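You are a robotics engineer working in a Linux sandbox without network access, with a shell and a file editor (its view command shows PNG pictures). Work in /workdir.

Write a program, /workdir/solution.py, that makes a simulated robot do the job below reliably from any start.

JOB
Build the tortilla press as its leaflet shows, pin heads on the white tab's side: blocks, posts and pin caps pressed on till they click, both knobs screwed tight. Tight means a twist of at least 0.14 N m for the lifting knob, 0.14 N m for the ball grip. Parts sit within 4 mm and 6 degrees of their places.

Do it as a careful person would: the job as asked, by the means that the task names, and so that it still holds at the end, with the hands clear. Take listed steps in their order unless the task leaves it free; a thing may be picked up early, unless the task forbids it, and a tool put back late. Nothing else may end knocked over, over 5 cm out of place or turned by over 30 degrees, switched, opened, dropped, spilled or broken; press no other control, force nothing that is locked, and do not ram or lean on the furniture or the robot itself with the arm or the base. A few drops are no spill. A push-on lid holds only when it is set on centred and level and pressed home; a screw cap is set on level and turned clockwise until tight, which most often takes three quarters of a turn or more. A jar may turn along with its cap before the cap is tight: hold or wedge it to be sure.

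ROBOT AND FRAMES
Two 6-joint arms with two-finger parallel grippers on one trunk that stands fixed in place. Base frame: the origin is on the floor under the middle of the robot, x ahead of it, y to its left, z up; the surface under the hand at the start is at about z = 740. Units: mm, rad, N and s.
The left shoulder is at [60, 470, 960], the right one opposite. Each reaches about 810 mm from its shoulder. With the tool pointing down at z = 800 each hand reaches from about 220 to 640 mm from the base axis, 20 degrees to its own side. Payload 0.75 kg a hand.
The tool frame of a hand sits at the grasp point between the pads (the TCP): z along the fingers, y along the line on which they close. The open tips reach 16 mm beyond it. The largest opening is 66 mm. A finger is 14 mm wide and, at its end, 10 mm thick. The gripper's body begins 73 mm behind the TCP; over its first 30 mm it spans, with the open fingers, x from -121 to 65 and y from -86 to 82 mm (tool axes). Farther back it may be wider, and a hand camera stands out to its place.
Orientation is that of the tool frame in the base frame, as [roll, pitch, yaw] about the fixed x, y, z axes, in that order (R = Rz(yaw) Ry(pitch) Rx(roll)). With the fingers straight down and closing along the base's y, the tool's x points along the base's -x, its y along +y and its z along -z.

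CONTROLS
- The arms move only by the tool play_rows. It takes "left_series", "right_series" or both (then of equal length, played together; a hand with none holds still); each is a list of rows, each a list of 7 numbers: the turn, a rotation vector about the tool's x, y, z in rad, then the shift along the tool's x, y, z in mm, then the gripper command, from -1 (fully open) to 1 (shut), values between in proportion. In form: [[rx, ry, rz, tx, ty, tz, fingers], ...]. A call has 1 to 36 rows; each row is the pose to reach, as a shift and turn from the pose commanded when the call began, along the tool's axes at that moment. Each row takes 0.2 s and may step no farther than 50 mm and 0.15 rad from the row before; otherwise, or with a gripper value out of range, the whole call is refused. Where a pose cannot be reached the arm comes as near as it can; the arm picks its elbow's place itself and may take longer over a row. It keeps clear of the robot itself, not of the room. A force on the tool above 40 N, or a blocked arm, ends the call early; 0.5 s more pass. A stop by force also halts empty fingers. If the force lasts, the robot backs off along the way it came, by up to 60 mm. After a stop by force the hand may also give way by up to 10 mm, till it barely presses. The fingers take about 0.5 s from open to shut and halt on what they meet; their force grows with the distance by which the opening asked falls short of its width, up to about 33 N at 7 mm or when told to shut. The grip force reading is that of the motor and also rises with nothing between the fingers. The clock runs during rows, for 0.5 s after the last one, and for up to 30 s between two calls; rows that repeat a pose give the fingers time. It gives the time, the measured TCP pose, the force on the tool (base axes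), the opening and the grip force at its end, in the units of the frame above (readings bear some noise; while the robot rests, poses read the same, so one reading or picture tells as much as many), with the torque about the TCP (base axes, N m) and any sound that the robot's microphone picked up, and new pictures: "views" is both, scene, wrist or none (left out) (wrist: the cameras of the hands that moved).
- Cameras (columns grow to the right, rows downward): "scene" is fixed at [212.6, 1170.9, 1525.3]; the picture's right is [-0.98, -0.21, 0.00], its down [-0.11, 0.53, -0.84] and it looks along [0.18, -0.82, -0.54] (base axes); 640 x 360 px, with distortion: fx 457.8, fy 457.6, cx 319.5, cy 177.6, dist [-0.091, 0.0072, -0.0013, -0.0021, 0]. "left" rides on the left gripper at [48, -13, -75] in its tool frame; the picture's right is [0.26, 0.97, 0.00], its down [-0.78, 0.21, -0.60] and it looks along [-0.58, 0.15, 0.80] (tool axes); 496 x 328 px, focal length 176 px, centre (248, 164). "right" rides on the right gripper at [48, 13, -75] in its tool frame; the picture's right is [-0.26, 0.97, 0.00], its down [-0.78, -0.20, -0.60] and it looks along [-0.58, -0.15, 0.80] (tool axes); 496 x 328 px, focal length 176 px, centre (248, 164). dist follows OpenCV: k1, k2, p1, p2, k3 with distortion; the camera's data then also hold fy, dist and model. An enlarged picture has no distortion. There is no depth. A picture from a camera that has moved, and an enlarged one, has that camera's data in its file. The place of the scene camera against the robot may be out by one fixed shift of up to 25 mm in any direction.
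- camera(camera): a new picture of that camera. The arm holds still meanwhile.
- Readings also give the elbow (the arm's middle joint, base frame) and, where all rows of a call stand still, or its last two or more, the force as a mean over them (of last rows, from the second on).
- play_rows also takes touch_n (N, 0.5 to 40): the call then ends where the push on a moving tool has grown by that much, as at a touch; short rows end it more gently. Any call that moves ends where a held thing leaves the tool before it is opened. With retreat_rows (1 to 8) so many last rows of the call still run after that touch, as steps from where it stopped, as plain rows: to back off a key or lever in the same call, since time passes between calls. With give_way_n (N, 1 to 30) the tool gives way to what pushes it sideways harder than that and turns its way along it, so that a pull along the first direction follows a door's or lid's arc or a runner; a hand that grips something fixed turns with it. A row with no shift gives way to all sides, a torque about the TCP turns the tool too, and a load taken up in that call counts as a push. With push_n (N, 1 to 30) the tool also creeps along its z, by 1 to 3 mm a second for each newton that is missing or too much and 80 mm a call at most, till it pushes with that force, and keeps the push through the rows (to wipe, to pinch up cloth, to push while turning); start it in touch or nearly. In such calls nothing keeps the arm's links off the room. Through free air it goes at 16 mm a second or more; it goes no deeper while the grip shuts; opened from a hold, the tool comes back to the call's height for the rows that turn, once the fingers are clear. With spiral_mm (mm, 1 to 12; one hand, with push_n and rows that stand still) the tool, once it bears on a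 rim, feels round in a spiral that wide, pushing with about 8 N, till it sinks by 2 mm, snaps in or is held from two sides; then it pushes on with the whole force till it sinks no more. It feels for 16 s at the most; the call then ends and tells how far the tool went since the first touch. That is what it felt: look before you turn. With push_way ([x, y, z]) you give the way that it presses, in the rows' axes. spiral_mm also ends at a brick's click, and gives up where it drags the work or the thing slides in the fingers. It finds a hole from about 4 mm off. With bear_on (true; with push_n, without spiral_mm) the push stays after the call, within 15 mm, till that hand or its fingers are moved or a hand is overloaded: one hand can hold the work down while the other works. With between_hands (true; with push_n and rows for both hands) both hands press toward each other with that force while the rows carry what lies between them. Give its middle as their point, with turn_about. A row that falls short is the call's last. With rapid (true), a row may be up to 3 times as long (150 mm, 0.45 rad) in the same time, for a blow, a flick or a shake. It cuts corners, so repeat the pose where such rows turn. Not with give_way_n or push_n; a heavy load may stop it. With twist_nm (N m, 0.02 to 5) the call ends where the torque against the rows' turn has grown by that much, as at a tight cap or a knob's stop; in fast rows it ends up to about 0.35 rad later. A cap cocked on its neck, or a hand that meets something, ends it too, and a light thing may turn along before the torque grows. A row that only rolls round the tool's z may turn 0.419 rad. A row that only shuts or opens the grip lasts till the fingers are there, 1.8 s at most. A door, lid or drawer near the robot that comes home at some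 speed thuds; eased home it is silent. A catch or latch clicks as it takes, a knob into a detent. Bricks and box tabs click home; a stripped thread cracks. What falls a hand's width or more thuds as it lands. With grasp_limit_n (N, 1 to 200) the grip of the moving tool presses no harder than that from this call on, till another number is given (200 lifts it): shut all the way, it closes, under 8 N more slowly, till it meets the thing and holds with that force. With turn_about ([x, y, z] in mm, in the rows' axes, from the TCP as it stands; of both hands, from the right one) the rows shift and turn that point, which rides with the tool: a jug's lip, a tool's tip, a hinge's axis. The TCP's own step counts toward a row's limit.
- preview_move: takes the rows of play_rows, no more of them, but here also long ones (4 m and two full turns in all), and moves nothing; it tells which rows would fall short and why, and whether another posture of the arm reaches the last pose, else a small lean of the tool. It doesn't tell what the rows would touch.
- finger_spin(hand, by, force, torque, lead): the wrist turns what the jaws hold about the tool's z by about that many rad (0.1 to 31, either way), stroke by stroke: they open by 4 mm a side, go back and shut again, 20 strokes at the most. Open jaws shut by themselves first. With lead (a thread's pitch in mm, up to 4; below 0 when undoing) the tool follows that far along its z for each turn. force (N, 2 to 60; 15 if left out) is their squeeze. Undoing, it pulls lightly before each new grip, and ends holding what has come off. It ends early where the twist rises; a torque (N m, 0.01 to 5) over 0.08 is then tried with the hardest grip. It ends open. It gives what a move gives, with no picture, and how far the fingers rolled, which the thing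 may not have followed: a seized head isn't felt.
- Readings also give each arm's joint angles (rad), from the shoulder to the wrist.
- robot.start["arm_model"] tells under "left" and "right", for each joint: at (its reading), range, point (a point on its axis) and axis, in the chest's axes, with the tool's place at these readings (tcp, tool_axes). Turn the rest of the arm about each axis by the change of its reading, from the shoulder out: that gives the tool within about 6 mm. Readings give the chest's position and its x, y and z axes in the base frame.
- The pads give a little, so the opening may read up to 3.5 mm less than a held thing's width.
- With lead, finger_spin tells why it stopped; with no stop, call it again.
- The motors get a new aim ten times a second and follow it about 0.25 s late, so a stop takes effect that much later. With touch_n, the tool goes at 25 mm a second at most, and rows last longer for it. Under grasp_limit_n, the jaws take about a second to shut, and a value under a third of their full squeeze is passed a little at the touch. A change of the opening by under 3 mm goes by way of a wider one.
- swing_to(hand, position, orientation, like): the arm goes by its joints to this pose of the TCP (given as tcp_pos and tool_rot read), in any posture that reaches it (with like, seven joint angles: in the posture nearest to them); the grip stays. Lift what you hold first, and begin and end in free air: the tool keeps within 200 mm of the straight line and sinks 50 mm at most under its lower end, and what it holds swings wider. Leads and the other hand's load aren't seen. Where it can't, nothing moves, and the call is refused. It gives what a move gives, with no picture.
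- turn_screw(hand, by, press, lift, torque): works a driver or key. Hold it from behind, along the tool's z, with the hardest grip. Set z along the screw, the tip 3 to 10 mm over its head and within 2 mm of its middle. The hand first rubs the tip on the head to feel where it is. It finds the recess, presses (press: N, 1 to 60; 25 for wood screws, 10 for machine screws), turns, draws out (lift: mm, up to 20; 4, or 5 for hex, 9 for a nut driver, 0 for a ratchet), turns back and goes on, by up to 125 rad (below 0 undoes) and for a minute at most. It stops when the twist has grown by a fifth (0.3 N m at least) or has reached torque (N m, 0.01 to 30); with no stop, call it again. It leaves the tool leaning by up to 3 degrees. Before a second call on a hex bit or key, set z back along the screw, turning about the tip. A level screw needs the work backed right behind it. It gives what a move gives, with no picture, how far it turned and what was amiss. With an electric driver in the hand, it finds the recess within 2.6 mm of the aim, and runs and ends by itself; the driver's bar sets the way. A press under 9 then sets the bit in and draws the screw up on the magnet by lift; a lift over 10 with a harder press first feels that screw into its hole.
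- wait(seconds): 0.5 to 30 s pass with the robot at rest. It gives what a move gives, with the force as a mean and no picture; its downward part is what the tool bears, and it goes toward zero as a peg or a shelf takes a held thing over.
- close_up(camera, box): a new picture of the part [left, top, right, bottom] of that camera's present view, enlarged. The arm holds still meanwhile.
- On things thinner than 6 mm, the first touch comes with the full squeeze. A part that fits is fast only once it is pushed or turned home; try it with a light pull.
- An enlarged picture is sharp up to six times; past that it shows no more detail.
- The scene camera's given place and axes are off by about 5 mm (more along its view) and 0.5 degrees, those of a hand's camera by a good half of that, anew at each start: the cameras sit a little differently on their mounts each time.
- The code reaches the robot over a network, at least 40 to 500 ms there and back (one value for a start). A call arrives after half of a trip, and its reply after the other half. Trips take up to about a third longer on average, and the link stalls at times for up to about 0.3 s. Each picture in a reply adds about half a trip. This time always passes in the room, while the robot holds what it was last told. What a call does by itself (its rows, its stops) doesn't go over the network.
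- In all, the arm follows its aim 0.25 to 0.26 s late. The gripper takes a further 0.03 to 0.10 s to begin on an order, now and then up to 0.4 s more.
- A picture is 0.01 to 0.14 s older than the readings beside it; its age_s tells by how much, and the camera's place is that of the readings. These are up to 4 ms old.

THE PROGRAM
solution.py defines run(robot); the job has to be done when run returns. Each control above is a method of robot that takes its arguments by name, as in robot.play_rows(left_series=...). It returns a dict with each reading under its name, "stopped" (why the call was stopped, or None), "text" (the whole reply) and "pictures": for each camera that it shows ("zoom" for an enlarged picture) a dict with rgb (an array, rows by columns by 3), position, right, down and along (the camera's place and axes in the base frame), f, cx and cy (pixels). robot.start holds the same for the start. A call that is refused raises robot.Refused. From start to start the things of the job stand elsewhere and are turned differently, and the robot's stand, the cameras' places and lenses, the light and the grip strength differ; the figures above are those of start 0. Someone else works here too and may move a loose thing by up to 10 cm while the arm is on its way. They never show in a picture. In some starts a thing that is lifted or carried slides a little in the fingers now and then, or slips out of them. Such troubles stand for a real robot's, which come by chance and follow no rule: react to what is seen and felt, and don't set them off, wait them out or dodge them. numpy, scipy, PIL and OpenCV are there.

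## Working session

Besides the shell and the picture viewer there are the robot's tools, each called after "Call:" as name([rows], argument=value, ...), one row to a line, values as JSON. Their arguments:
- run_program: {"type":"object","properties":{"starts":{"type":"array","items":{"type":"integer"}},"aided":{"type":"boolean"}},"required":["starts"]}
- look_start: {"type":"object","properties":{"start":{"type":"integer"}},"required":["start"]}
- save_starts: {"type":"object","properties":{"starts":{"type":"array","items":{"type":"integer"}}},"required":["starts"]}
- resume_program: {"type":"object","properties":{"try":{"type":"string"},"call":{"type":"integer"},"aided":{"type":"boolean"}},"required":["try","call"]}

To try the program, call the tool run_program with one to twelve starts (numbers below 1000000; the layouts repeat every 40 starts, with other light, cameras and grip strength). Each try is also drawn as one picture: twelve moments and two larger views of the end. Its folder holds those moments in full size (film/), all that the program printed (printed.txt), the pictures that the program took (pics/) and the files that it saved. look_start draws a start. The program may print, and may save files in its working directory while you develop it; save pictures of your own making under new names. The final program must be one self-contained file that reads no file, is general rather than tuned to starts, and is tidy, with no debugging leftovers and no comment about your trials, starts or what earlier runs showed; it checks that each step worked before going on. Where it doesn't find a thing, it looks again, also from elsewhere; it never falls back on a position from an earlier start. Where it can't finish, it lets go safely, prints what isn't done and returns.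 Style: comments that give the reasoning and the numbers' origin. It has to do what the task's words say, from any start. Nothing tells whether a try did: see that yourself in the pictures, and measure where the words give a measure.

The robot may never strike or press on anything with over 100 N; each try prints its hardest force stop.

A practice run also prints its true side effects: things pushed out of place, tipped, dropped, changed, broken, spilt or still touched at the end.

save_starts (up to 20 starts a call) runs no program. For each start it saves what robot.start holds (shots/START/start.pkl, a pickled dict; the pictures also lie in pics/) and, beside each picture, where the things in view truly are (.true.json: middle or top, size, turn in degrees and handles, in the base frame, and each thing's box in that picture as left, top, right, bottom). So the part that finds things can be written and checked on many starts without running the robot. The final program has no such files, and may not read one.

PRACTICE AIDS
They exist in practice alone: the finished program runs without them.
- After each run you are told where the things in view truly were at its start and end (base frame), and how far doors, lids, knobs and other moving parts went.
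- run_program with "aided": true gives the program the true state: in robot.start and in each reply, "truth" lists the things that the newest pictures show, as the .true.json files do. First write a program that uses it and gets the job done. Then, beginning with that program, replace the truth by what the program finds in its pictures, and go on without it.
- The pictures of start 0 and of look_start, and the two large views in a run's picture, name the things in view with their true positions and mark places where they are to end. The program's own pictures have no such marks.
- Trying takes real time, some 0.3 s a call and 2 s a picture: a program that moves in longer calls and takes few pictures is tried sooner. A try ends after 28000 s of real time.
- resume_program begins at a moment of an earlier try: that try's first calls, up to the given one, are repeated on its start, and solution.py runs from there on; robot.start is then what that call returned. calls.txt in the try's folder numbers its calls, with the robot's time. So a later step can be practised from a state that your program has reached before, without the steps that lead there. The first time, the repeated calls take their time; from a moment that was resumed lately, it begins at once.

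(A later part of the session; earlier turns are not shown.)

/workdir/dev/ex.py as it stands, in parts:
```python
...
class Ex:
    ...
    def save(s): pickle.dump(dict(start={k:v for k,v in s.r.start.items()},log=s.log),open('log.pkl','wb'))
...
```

```bash
cd /workdir; cat > /tmp/e045.txt <<'E'
320: press base middle [396.0, 111.0, 756.0], turned -44.0 degrees; pressing disc middle [386.0, 99.0, 770.0], turned -45.0 degrees; top plate middle [386.0, 122.0, 783.0], turned -44.0 degrees; press lever middle [387.0, 118.0, 818.0], turned -43.0 degrees; long pin middle [329.0, 173.0, 772.0], turned 137.0 degrees; short pin middle [461.0, 47.0, 811.0], turned 136.0 degrees; hinge block middle [309.0, 153.0, 775.0], turned 136.0 degrees; hinge block middle [351.0, 196.0, 775.0], turned -44.0 degrees; lever post middle [476.0, 61.0, 795.0], turned -44.0 degrees; lever post middle [450.0, 34.0, 795.0], turned 137.0 degrees; pin cap middle [362.0, 208.0, 772.0], turned 137.0 degrees; lifting knob middle [390.0, 45.0, 792.0], turned -110.0 degrees; ball grip middle [317.0, 185.0, 842.0], turned 19.0 degrees
328: press base middle [358.0, 60.0, 756.0], turned 97.0 degrees; pressing disc middle [377.0, 62.0, 770.0], turned 97.0 degrees; top plate middle [360.0, 45.0, 783.0], turned 97.0 degrees; press lever middle [358.0, 50.0, 818.0], turned 97.0 degrees; long pin middle [371.0, -31.0, 772.0], turned -83.0 degrees; short pin middle [348.0, 152.0, 811.0], turned -83.0 degrees; hinge block middle [340.0, -35.0, 775.0], turned 97.0 degrees; hinge block middle [399.0, -28.0, 775.0], turned 98.0 degrees; lever post middle [328.0, 148.0, 795.0], turned -83.0 degrees; lever post middle [366.0, 153.0, 795.0], turned -83.0 degrees; pin cap middle [324.0, -37.0, 772.0], turned -83.0 degrees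; pin cap middle [312.0, 147.0, 811.0], turned -83.0 degrees; lifting knob middle [404.0, 108.0, 792.0], turned 74.0 degrees; ball grip middle [369.0, -46.0, 842.0], turned 41.0 degrees
332: press base middle [351.0, 48.0, 756.0], turned -92.0 degrees; pressing disc middle [336.0, 48.0, 770.0], turned -92.0 degrees; top plate middle [351.0, 64.0, 783.0], turned -92.0 degrees; press lever middle [351.0, 59.0, 818.0], turned -92.0 degrees; long pin middle [352.0, 140.0, 772.0], turned 88.0 degrees; short pin middle [347.0, -44.0, 811.0], turned 88.0 degrees; hinge block middle [384.0, 139.0, 775.0], turned -92.0 degrees; hinge block middle [324.0, 141.0, 775.0], turned 89.0 degrees; lever post middle [368.0, -44.0, 795.0], turned 88.0 degrees; lever post middle [330.0, -43.0, 795.0], turned -92.0 degrees; pin cap middle [384.0, -45.0, 811.0], turned 88.0 degrees; pin cap middle [400.0, 139.0, 772.0], turned 88.0 degrees; lifting knob middle [297.0, 10.0, 792.0], turned 173.0 degrees; ball grip middle [354.0, 156.0, 842.0], turned 96.0 degrees
336: press base middle [391.0, 113.0, 756.0], turned -49.0 degrees; pressing disc middle [379.0, 103.0, 770.0], turned -48.0 degrees; top plate middle [380.0, 125.0, 783.0], turned -49.0 degrees; press lever middle [383.0, 122.0, 818.0], turned -49.0 degrees; long pin middle [329.0, 182.0, 772.0], turned 132.0 degrees; short pin middle [450.0, 44.0, 811.0], turned 131.0 degrees; hinge block middle [307.0, 162.0, 775.0], turned 132.0 degrees; hinge block middle [352.0, 202.0, 775.0], turned -48.0 degrees; lever post middle [466.0, 57.0, 795.0], turned 131.0 degrees; lever post middle [437.0, 32.0, 795.0], turned 131.0 degrees; pin cap middle [364.0, 213.0, 772.0], turned 132.0 degrees; lifting knob middle [378.0, 48.0, 792.0], turned -47.0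 degrees; ball grip middle [319.0, 196.0, 842.0], turned 101.0 degrees
340: press base middle [413.0, 110.0, 756.0], turned -41.0 degrees; pressing disc middle [403.0, 98.0, 770.0], turned -42.0 degrees; top plate middle [401.0, 121.0, 783.0], turned -41.0 degrees; press lever middle [405.0, 115.0, 818.0], turned -41.0 degrees; long pin middle [343.0, 170.0, 772.0], turned 140.0 degrees; short pin middle [481.0, 48.0, 811.0], turned 139.0 degrees; hinge block middle [364.0, 193.0, 775.0], turned -41.0 degrees; hinge block middle [324.0, 148.0, 775.0], turned -41.0 degrees; lever post middle [494.0, 63.0, 795.0], turned 140.0 degrees; lever post middle [469.0, 34.0, 795.0], turned -41.0 degrees; pin cap middle [505.0, 75.0, 811.0], turned 139.0 degrees; pin cap middle [374.0, 206.0, 772.0], turned 140.0 degrees; lifting knob middle [410.0, 45.0, 792.0], turned -58.0 degrees; ball grip middle [331.0, 179.0, 842.0], turned -85.0 degrees
345: press base middle [370.0, 63.0, 756.0], turned 105.0 degrees; pressing disc middle [388.0, 67.0, 770.0], turned 104.0 degrees; top plate middle [375.0, 49.0, 783.0], turned 105.0 degrees; press lever middle [371.0, 53.0, 818.0], turned 105.0 degrees; long pin middle [395.0, -25.0, 772.0], turned -75.0 degrees; short pin middle [347.0, 153.0, 811.0], turned -75.0 degrees; hinge block middle [365.0, -34.0, 775.0], turned 105.0 degrees; hinge block middle [423.0, -18.0, 775.0], turned -75.0 degrees; lever post middle [365.0, 157.0, 795.0], turned 105.0 degrees; lever post middle [328.0, 147.0, 795.0], turned -75.0 degrees; pin cap middle [349.0, -37.0, 772.0], turned -75.0 degrees; pin cap middle [312.0, 143.0, 811.0], turned -75.0 degrees; lifting knob middle [411.0, 117.0, 792.0], turned 129.0 degrees; ball grip middle [396.0, -41.0, 842.0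], turned -94.0 degrees
349: press base middle [392.0, 40.0, 756.0], turned -80.0 degrees; pressing disc middle [377.0, 38.0, 770.0], turned -80.0 degrees; top plate middle [390.0, 56.0, 783.0], turned -79.0 degrees; press lever middle [390.0, 52.0, 818.0], turned -80.0 degrees; long pin middle [374.0, 131.0, 772.0], turned 101.0 degrees; short pin middle [407.0, -50.0, 811.0], turned 100.0 degrees; hinge block middle [346.0, 125.0, 775.0], turned -80.0 degrees; hinge block middle [405.0, 136.0, 775.0], turned -79.0 degrees; lever post middle [390.0, -54.0, 795.0], turned 101.0 degrees; lever post middle [428.0, -47.0, 795.0], turned 100.0 degrees; pin cap middle [443.0, -43.0, 811.0], turned 100.0 degrees; pin cap middle [421.0, 140.0, 772.0], turned 101.0 degrees; lifting knob middle [349.0, -9.0, 792.0], turned -155.0 degrees; ball grip middle [373.0, 148.0, 842.0], turned -118.0 degrees
353: press base middle [394.0, 16.0, 756.0], turned 1.0 degrees; pressing disc middle [394.0, -2.0, 770.0], turned 1.0 degrees; top plate middle [380.0, 15.0, 783.0], turned 1.0 degrees; press lever middle [383.0, 15.0, 818.0], turned 1.0 degrees; long pin middle [303.0, 14.0, 772.0], turned -179.0 degrees; short pin middle [486.0, 16.0, 811.0], turned -179.0 degrees; hinge block middle [302.0, -15.0, 775.0], turned -179.0 degrees; hinge block middle [302.0, 45.0, 775.0], turned 1.0 degrees; lever post middle [486.0, 36.0, 795.0], turned 0.0 degrees; lever post middle [486.0, -2.0, 795.0], turned 1.0 degrees; pin cap middle [302.0, 61.0, 772.0], turned -179.0 degrees; pin cap middle [485.0, 52.0, 811.0], turned -179.0 degrees; lifting knob middle [437.0, -36.0, 792.0], turned -154.0 degrees; ball grip middle [286.0, 14.0, 842.0], turned -117.0 degrees
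357: press base middle [427.0, 164.0, 756.0], turned -37.0 degrees; pressing disc middle [418.0, 151.0, 770.0], turned -37.0 degrees; top plate middle [415.0, 173.0, 783.0], turned -37.0 degrees; press lever middle [419.0, 168.0, 818.0], turned -37.0 degrees; long pin middle [352.0, 217.0, 772.0], turned 144.0 degrees; short pin middle [500.0, 107.0, 811.0], turned 143.0 degrees; hinge block middle [335.0, 195.0, 775.0], turned -36.0 degrees; hinge block middle [371.0, 243.0, 775.0], turned -36.0 degrees; lever post middle [489.0, 93.0, 795.0], turned 143.0 degrees; lever post middle [512.0, 124.0, 795.0], turned 144.0 degrees; pin cap middle [522.0, 136.0, 811.0], turned 143.0 degrees; pin cap middle [380.0, 255.0, 772.0], turned 144.0 degrees; lifting knob middle [428.0, 97.0, 792.0], turned -11.0 degrees; ball grip middle [341.0, 227.0, 842.0], turned -41.0 degrees
E
python3 dev/check.py < /tmp/e045.txt
python3 - <<'E'
import glob
from PIL import Image,ImageDraw
W=Image.new('RGB',(4*450,2*300))
for r,s in enumerate([320,336]):
    fs=sorted(glob.glob(f'/workdir/runs/045_start{s}/pics/*_zoom.png'),key=lambda f:int(f.split('/')[-1].split('_')[0]))
    for i,f in enumerate([fs[-14],fs[-9],fs[-3],fs[-1]]):
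        im=Image.open(f).convert('RGB'); im.thumbnail((448,298)); ImageDraw.Draw(im).text((2,2),f'{s} '+f.split('/')[-1],fill=(255,255,0)); W.paste(im,(i*450,r*300))
W.save('/tmp/ends.png')
E
sed -n '/def press_again/,/# The parts/p' src/k_job.py; grep -v "close_up\|play_rows$" runs/045_start324/calls.txt | tail -30
```

```text
320 parts 12/13 worst 1.4 mm 1 deg | 
328 parts 13/13 worst 3.1 mm 1 deg | pressing disc [-0.3 -3.1  0. ] 0deg; lifting knob [2.  0.4 0. ] 0deg; ball grip [1.3 2.1 0. ] 0deg
332 parts 13/13 worst 1.1 mm 1 deg | 
336 parts 12/13 worst 2.3 mm 1 deg | ball grip [-2.1  1.1  0. ] 0deg
340 parts 13/13 worst 2.7 mm 1 deg | press lever [ 1.2 -1.6  0. ] 0deg; ball grip [ 0.7 -2.7  0. ] 0deg
345 parts 13/13 worst 2.5 mm 1 deg | pressing disc [-0.8 -2.4  0. ] -1deg; lifting knob [ 1.6 -1.6  0. ] 0deg; ball grip [0.6 1.7 0. ] 0deg
349 parts 13/13 worst 2.1 mm 1 deg | ball grip [-1.9  1.   0. ] 0deg
353 parts 13/13 worst 2.5 mm 1 deg | pressing disc [-0.2 -2.   0. ] 0deg; top plate [ 1.7 -0.9  0. ] 0deg; lifting knob [ 2.5 -0.5  0. ] 0deg
357 parts 13/13 worst 2.3 mm 1 deg | press lever [ 1.7 -1.6  0. ] 0deg; pin cap [-0.2 -1.9  0. ] 1deg
    def press_again(self):
        """Presses on posts and blocks till what has popped loose is back, or at the end on each of them,
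        since the microphone can miss a pop. The posts come first: a knock has most leverage on them."""
        hands, world, link, popped = self.hands, self.world, self.link, self.clicks_short()
        for k in (1 + popped) * sorted(self.uprights, reverse=True):
            part, seat, arm = self.uprights[k], self.uprights[k].place.value, self.review()
            part.place.reset(seat, spread_of([0.5, 0.5, 3], [2, 6, 2]))
            if popped and not (self.pinned(part) or world.see(arm, part)) and world.in_sight(arm, part) > 120:
                del self.uprights[k]
                part.ride_on(None)
                raise Trouble(f"a {part.kind} has come off", lost=part)
            part.place.reset(seat, 0 * np.eye(6))
            try:
                prod = self.planner.prod(part, part.pose, world.arms)
            except Trouble:
                continue
            past, before = hands.reach(prod, self.base, -Z), link.snaps
            for distance in (4, 7):
                if link.snaps == before and prod.arm.force[2] < FIRM:
                    prod.arm.glide(past(distance), 20)
            hands.rise(prod.arm)
            if popped and not self.clicks_short():
                break
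        if popped or not self.clicks_short():
            unexplained, link.clicks = self.clicks_short(), len(self.uprights) + len(self.caps)
            self.pressed, arm = not popped, self.review()
            for cap in self.caps.values() if unexplained else ():
                hands.spot(arm, cap)

    # The parts
```

View /tmp/ends.png

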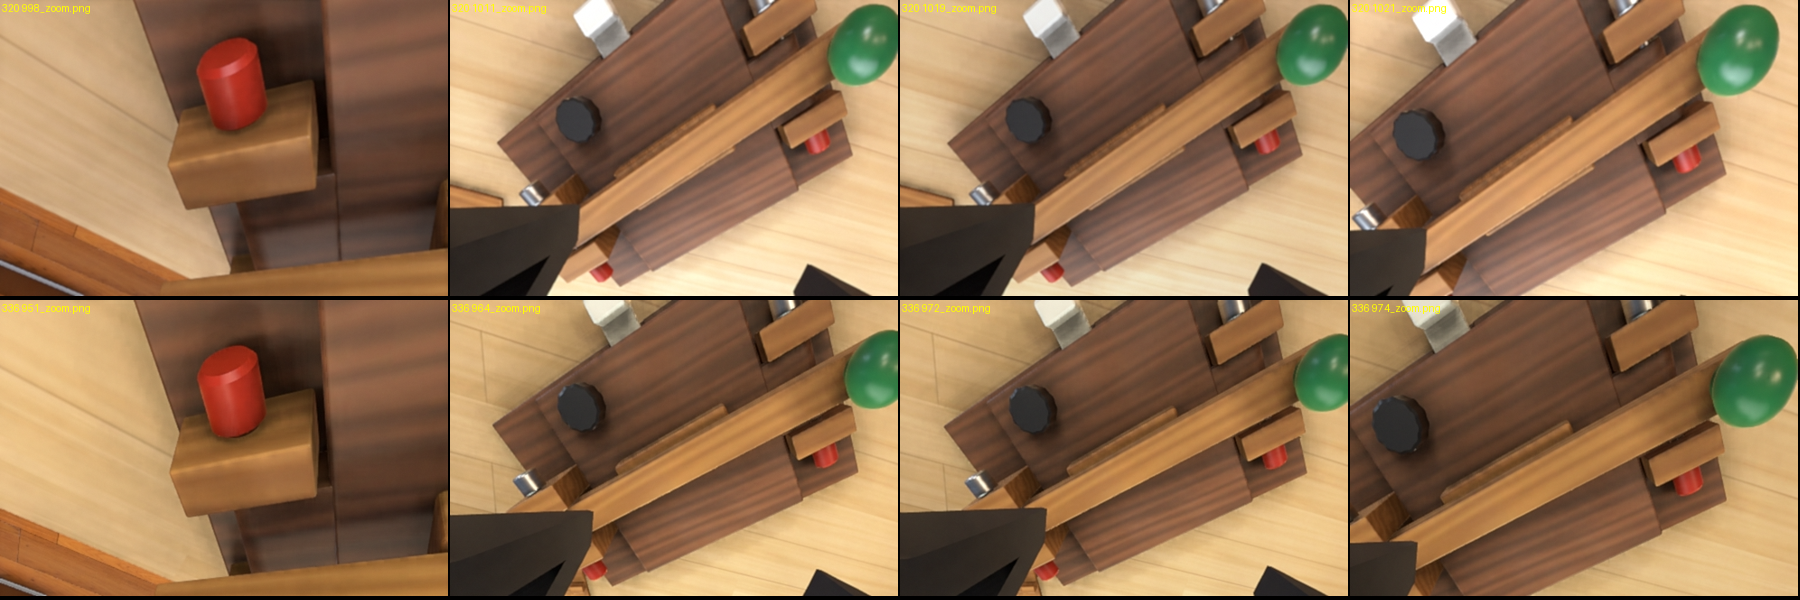

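View /workdir/runs/045_start324/film.png

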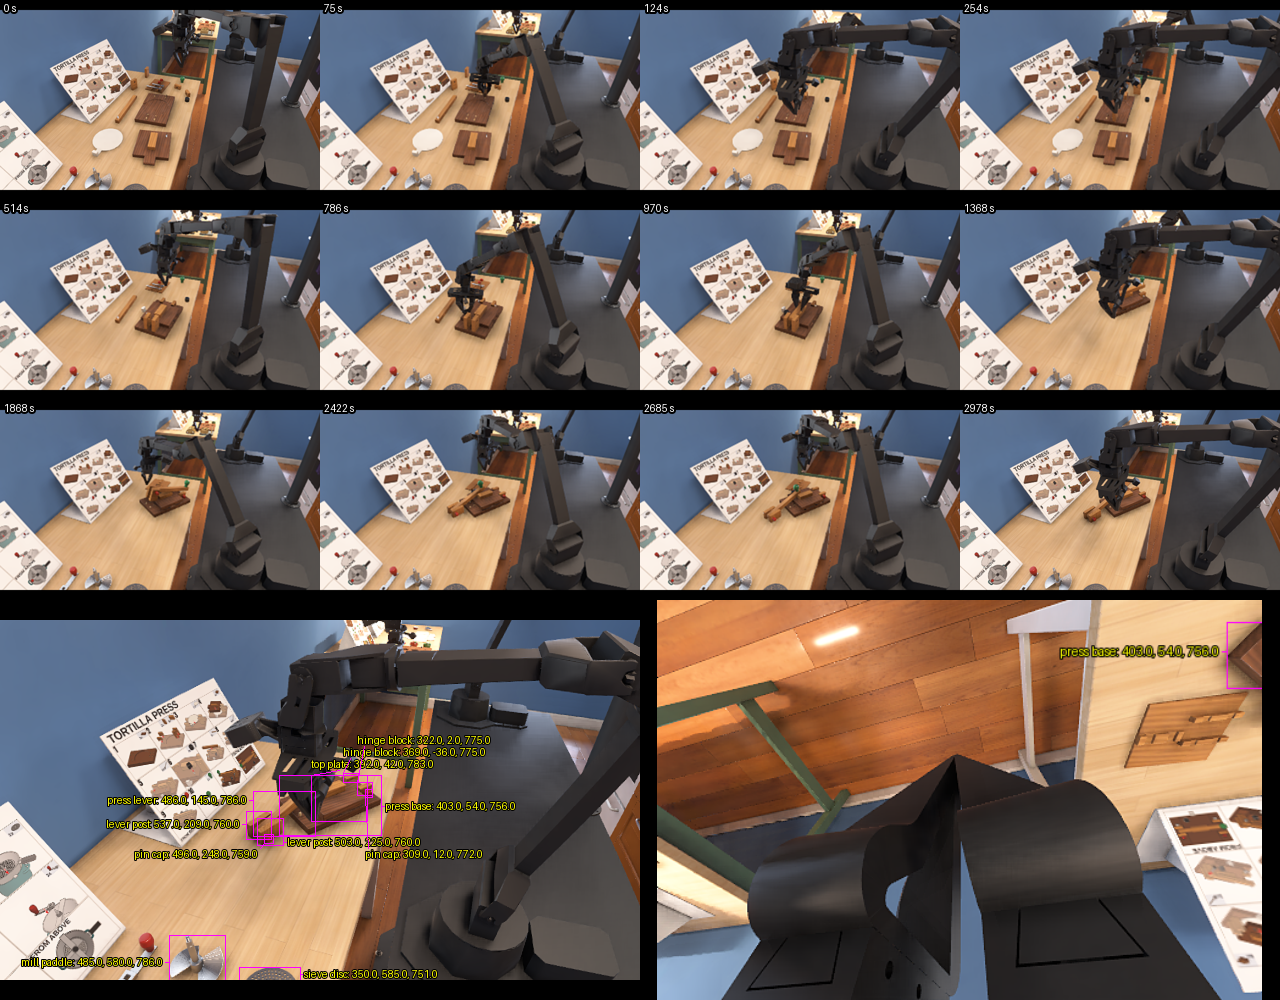

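```bash
cd /workdir; awk '$2>1380 && $2<1400 || $2>1860 && $2<1872' runs/045_start324/calls.txt | sed -n '1p;$p'; python3 - <<'E'
import glob
from PIL import Image,ImageDraw
fs=sorted(glob.glob('/workdir/runs/045_start324/pics/*_zoom.png'),key=lambda f:int(f.split('/')[-1].split('_')[0]))
fs=[f for f in fs if 980<=int(f.split('/')[-1].split('_')[0])<=1330]
fs=fs[::max(len(fs)//42,1)][:48]
W=Image.new('RGB',(8*235,6*158))
for i,f in enumerate(fs):
    im=Image.open(f).convert('RGB'); im.thumbnail((233,156)); ImageDraw.Draw(im).text((2,2),f.split('/')[-1][:-9],fill=(255,255,0)); W.paste(im,((i%8)*235,(i//8)*158))
W.save('/tmp/m324.png')
E
cmp solution.py /tmp/solution_045.py && cmp solution.py runs/045_start320/solution.py && echo same
```

```text
828 1381.1 s play_rows
1102 1870.5 s close_up
same
```

View /tmp/m324.png

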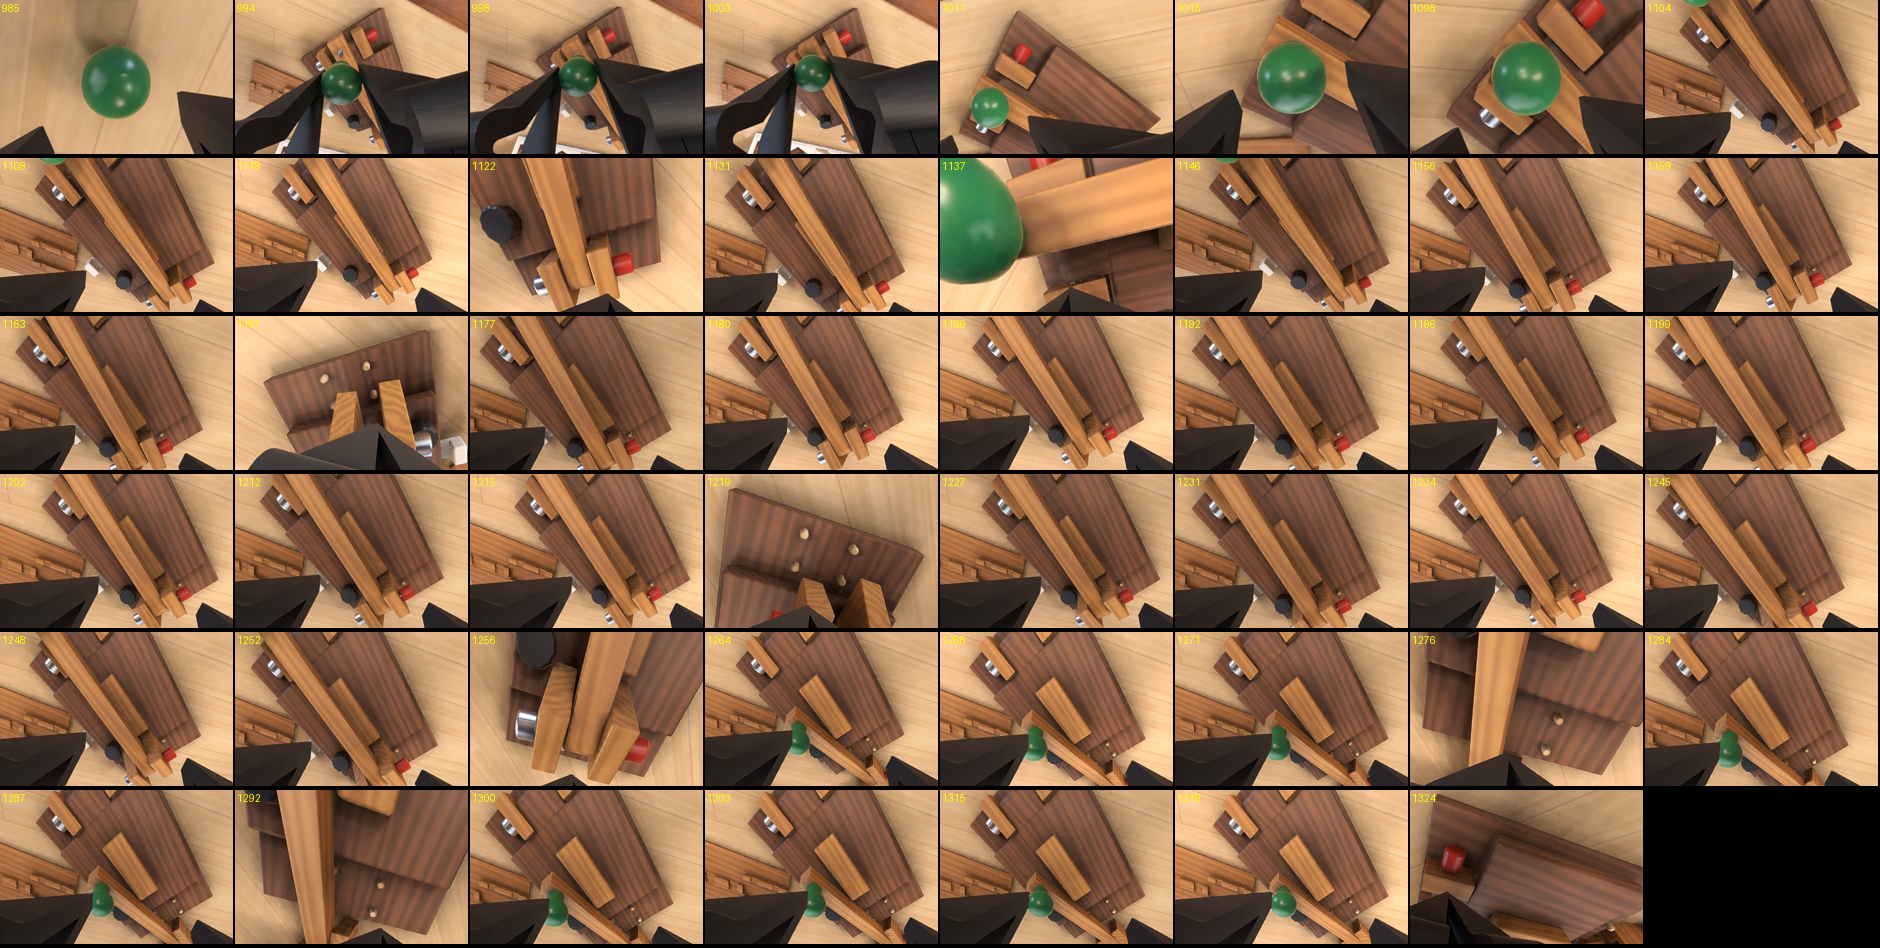

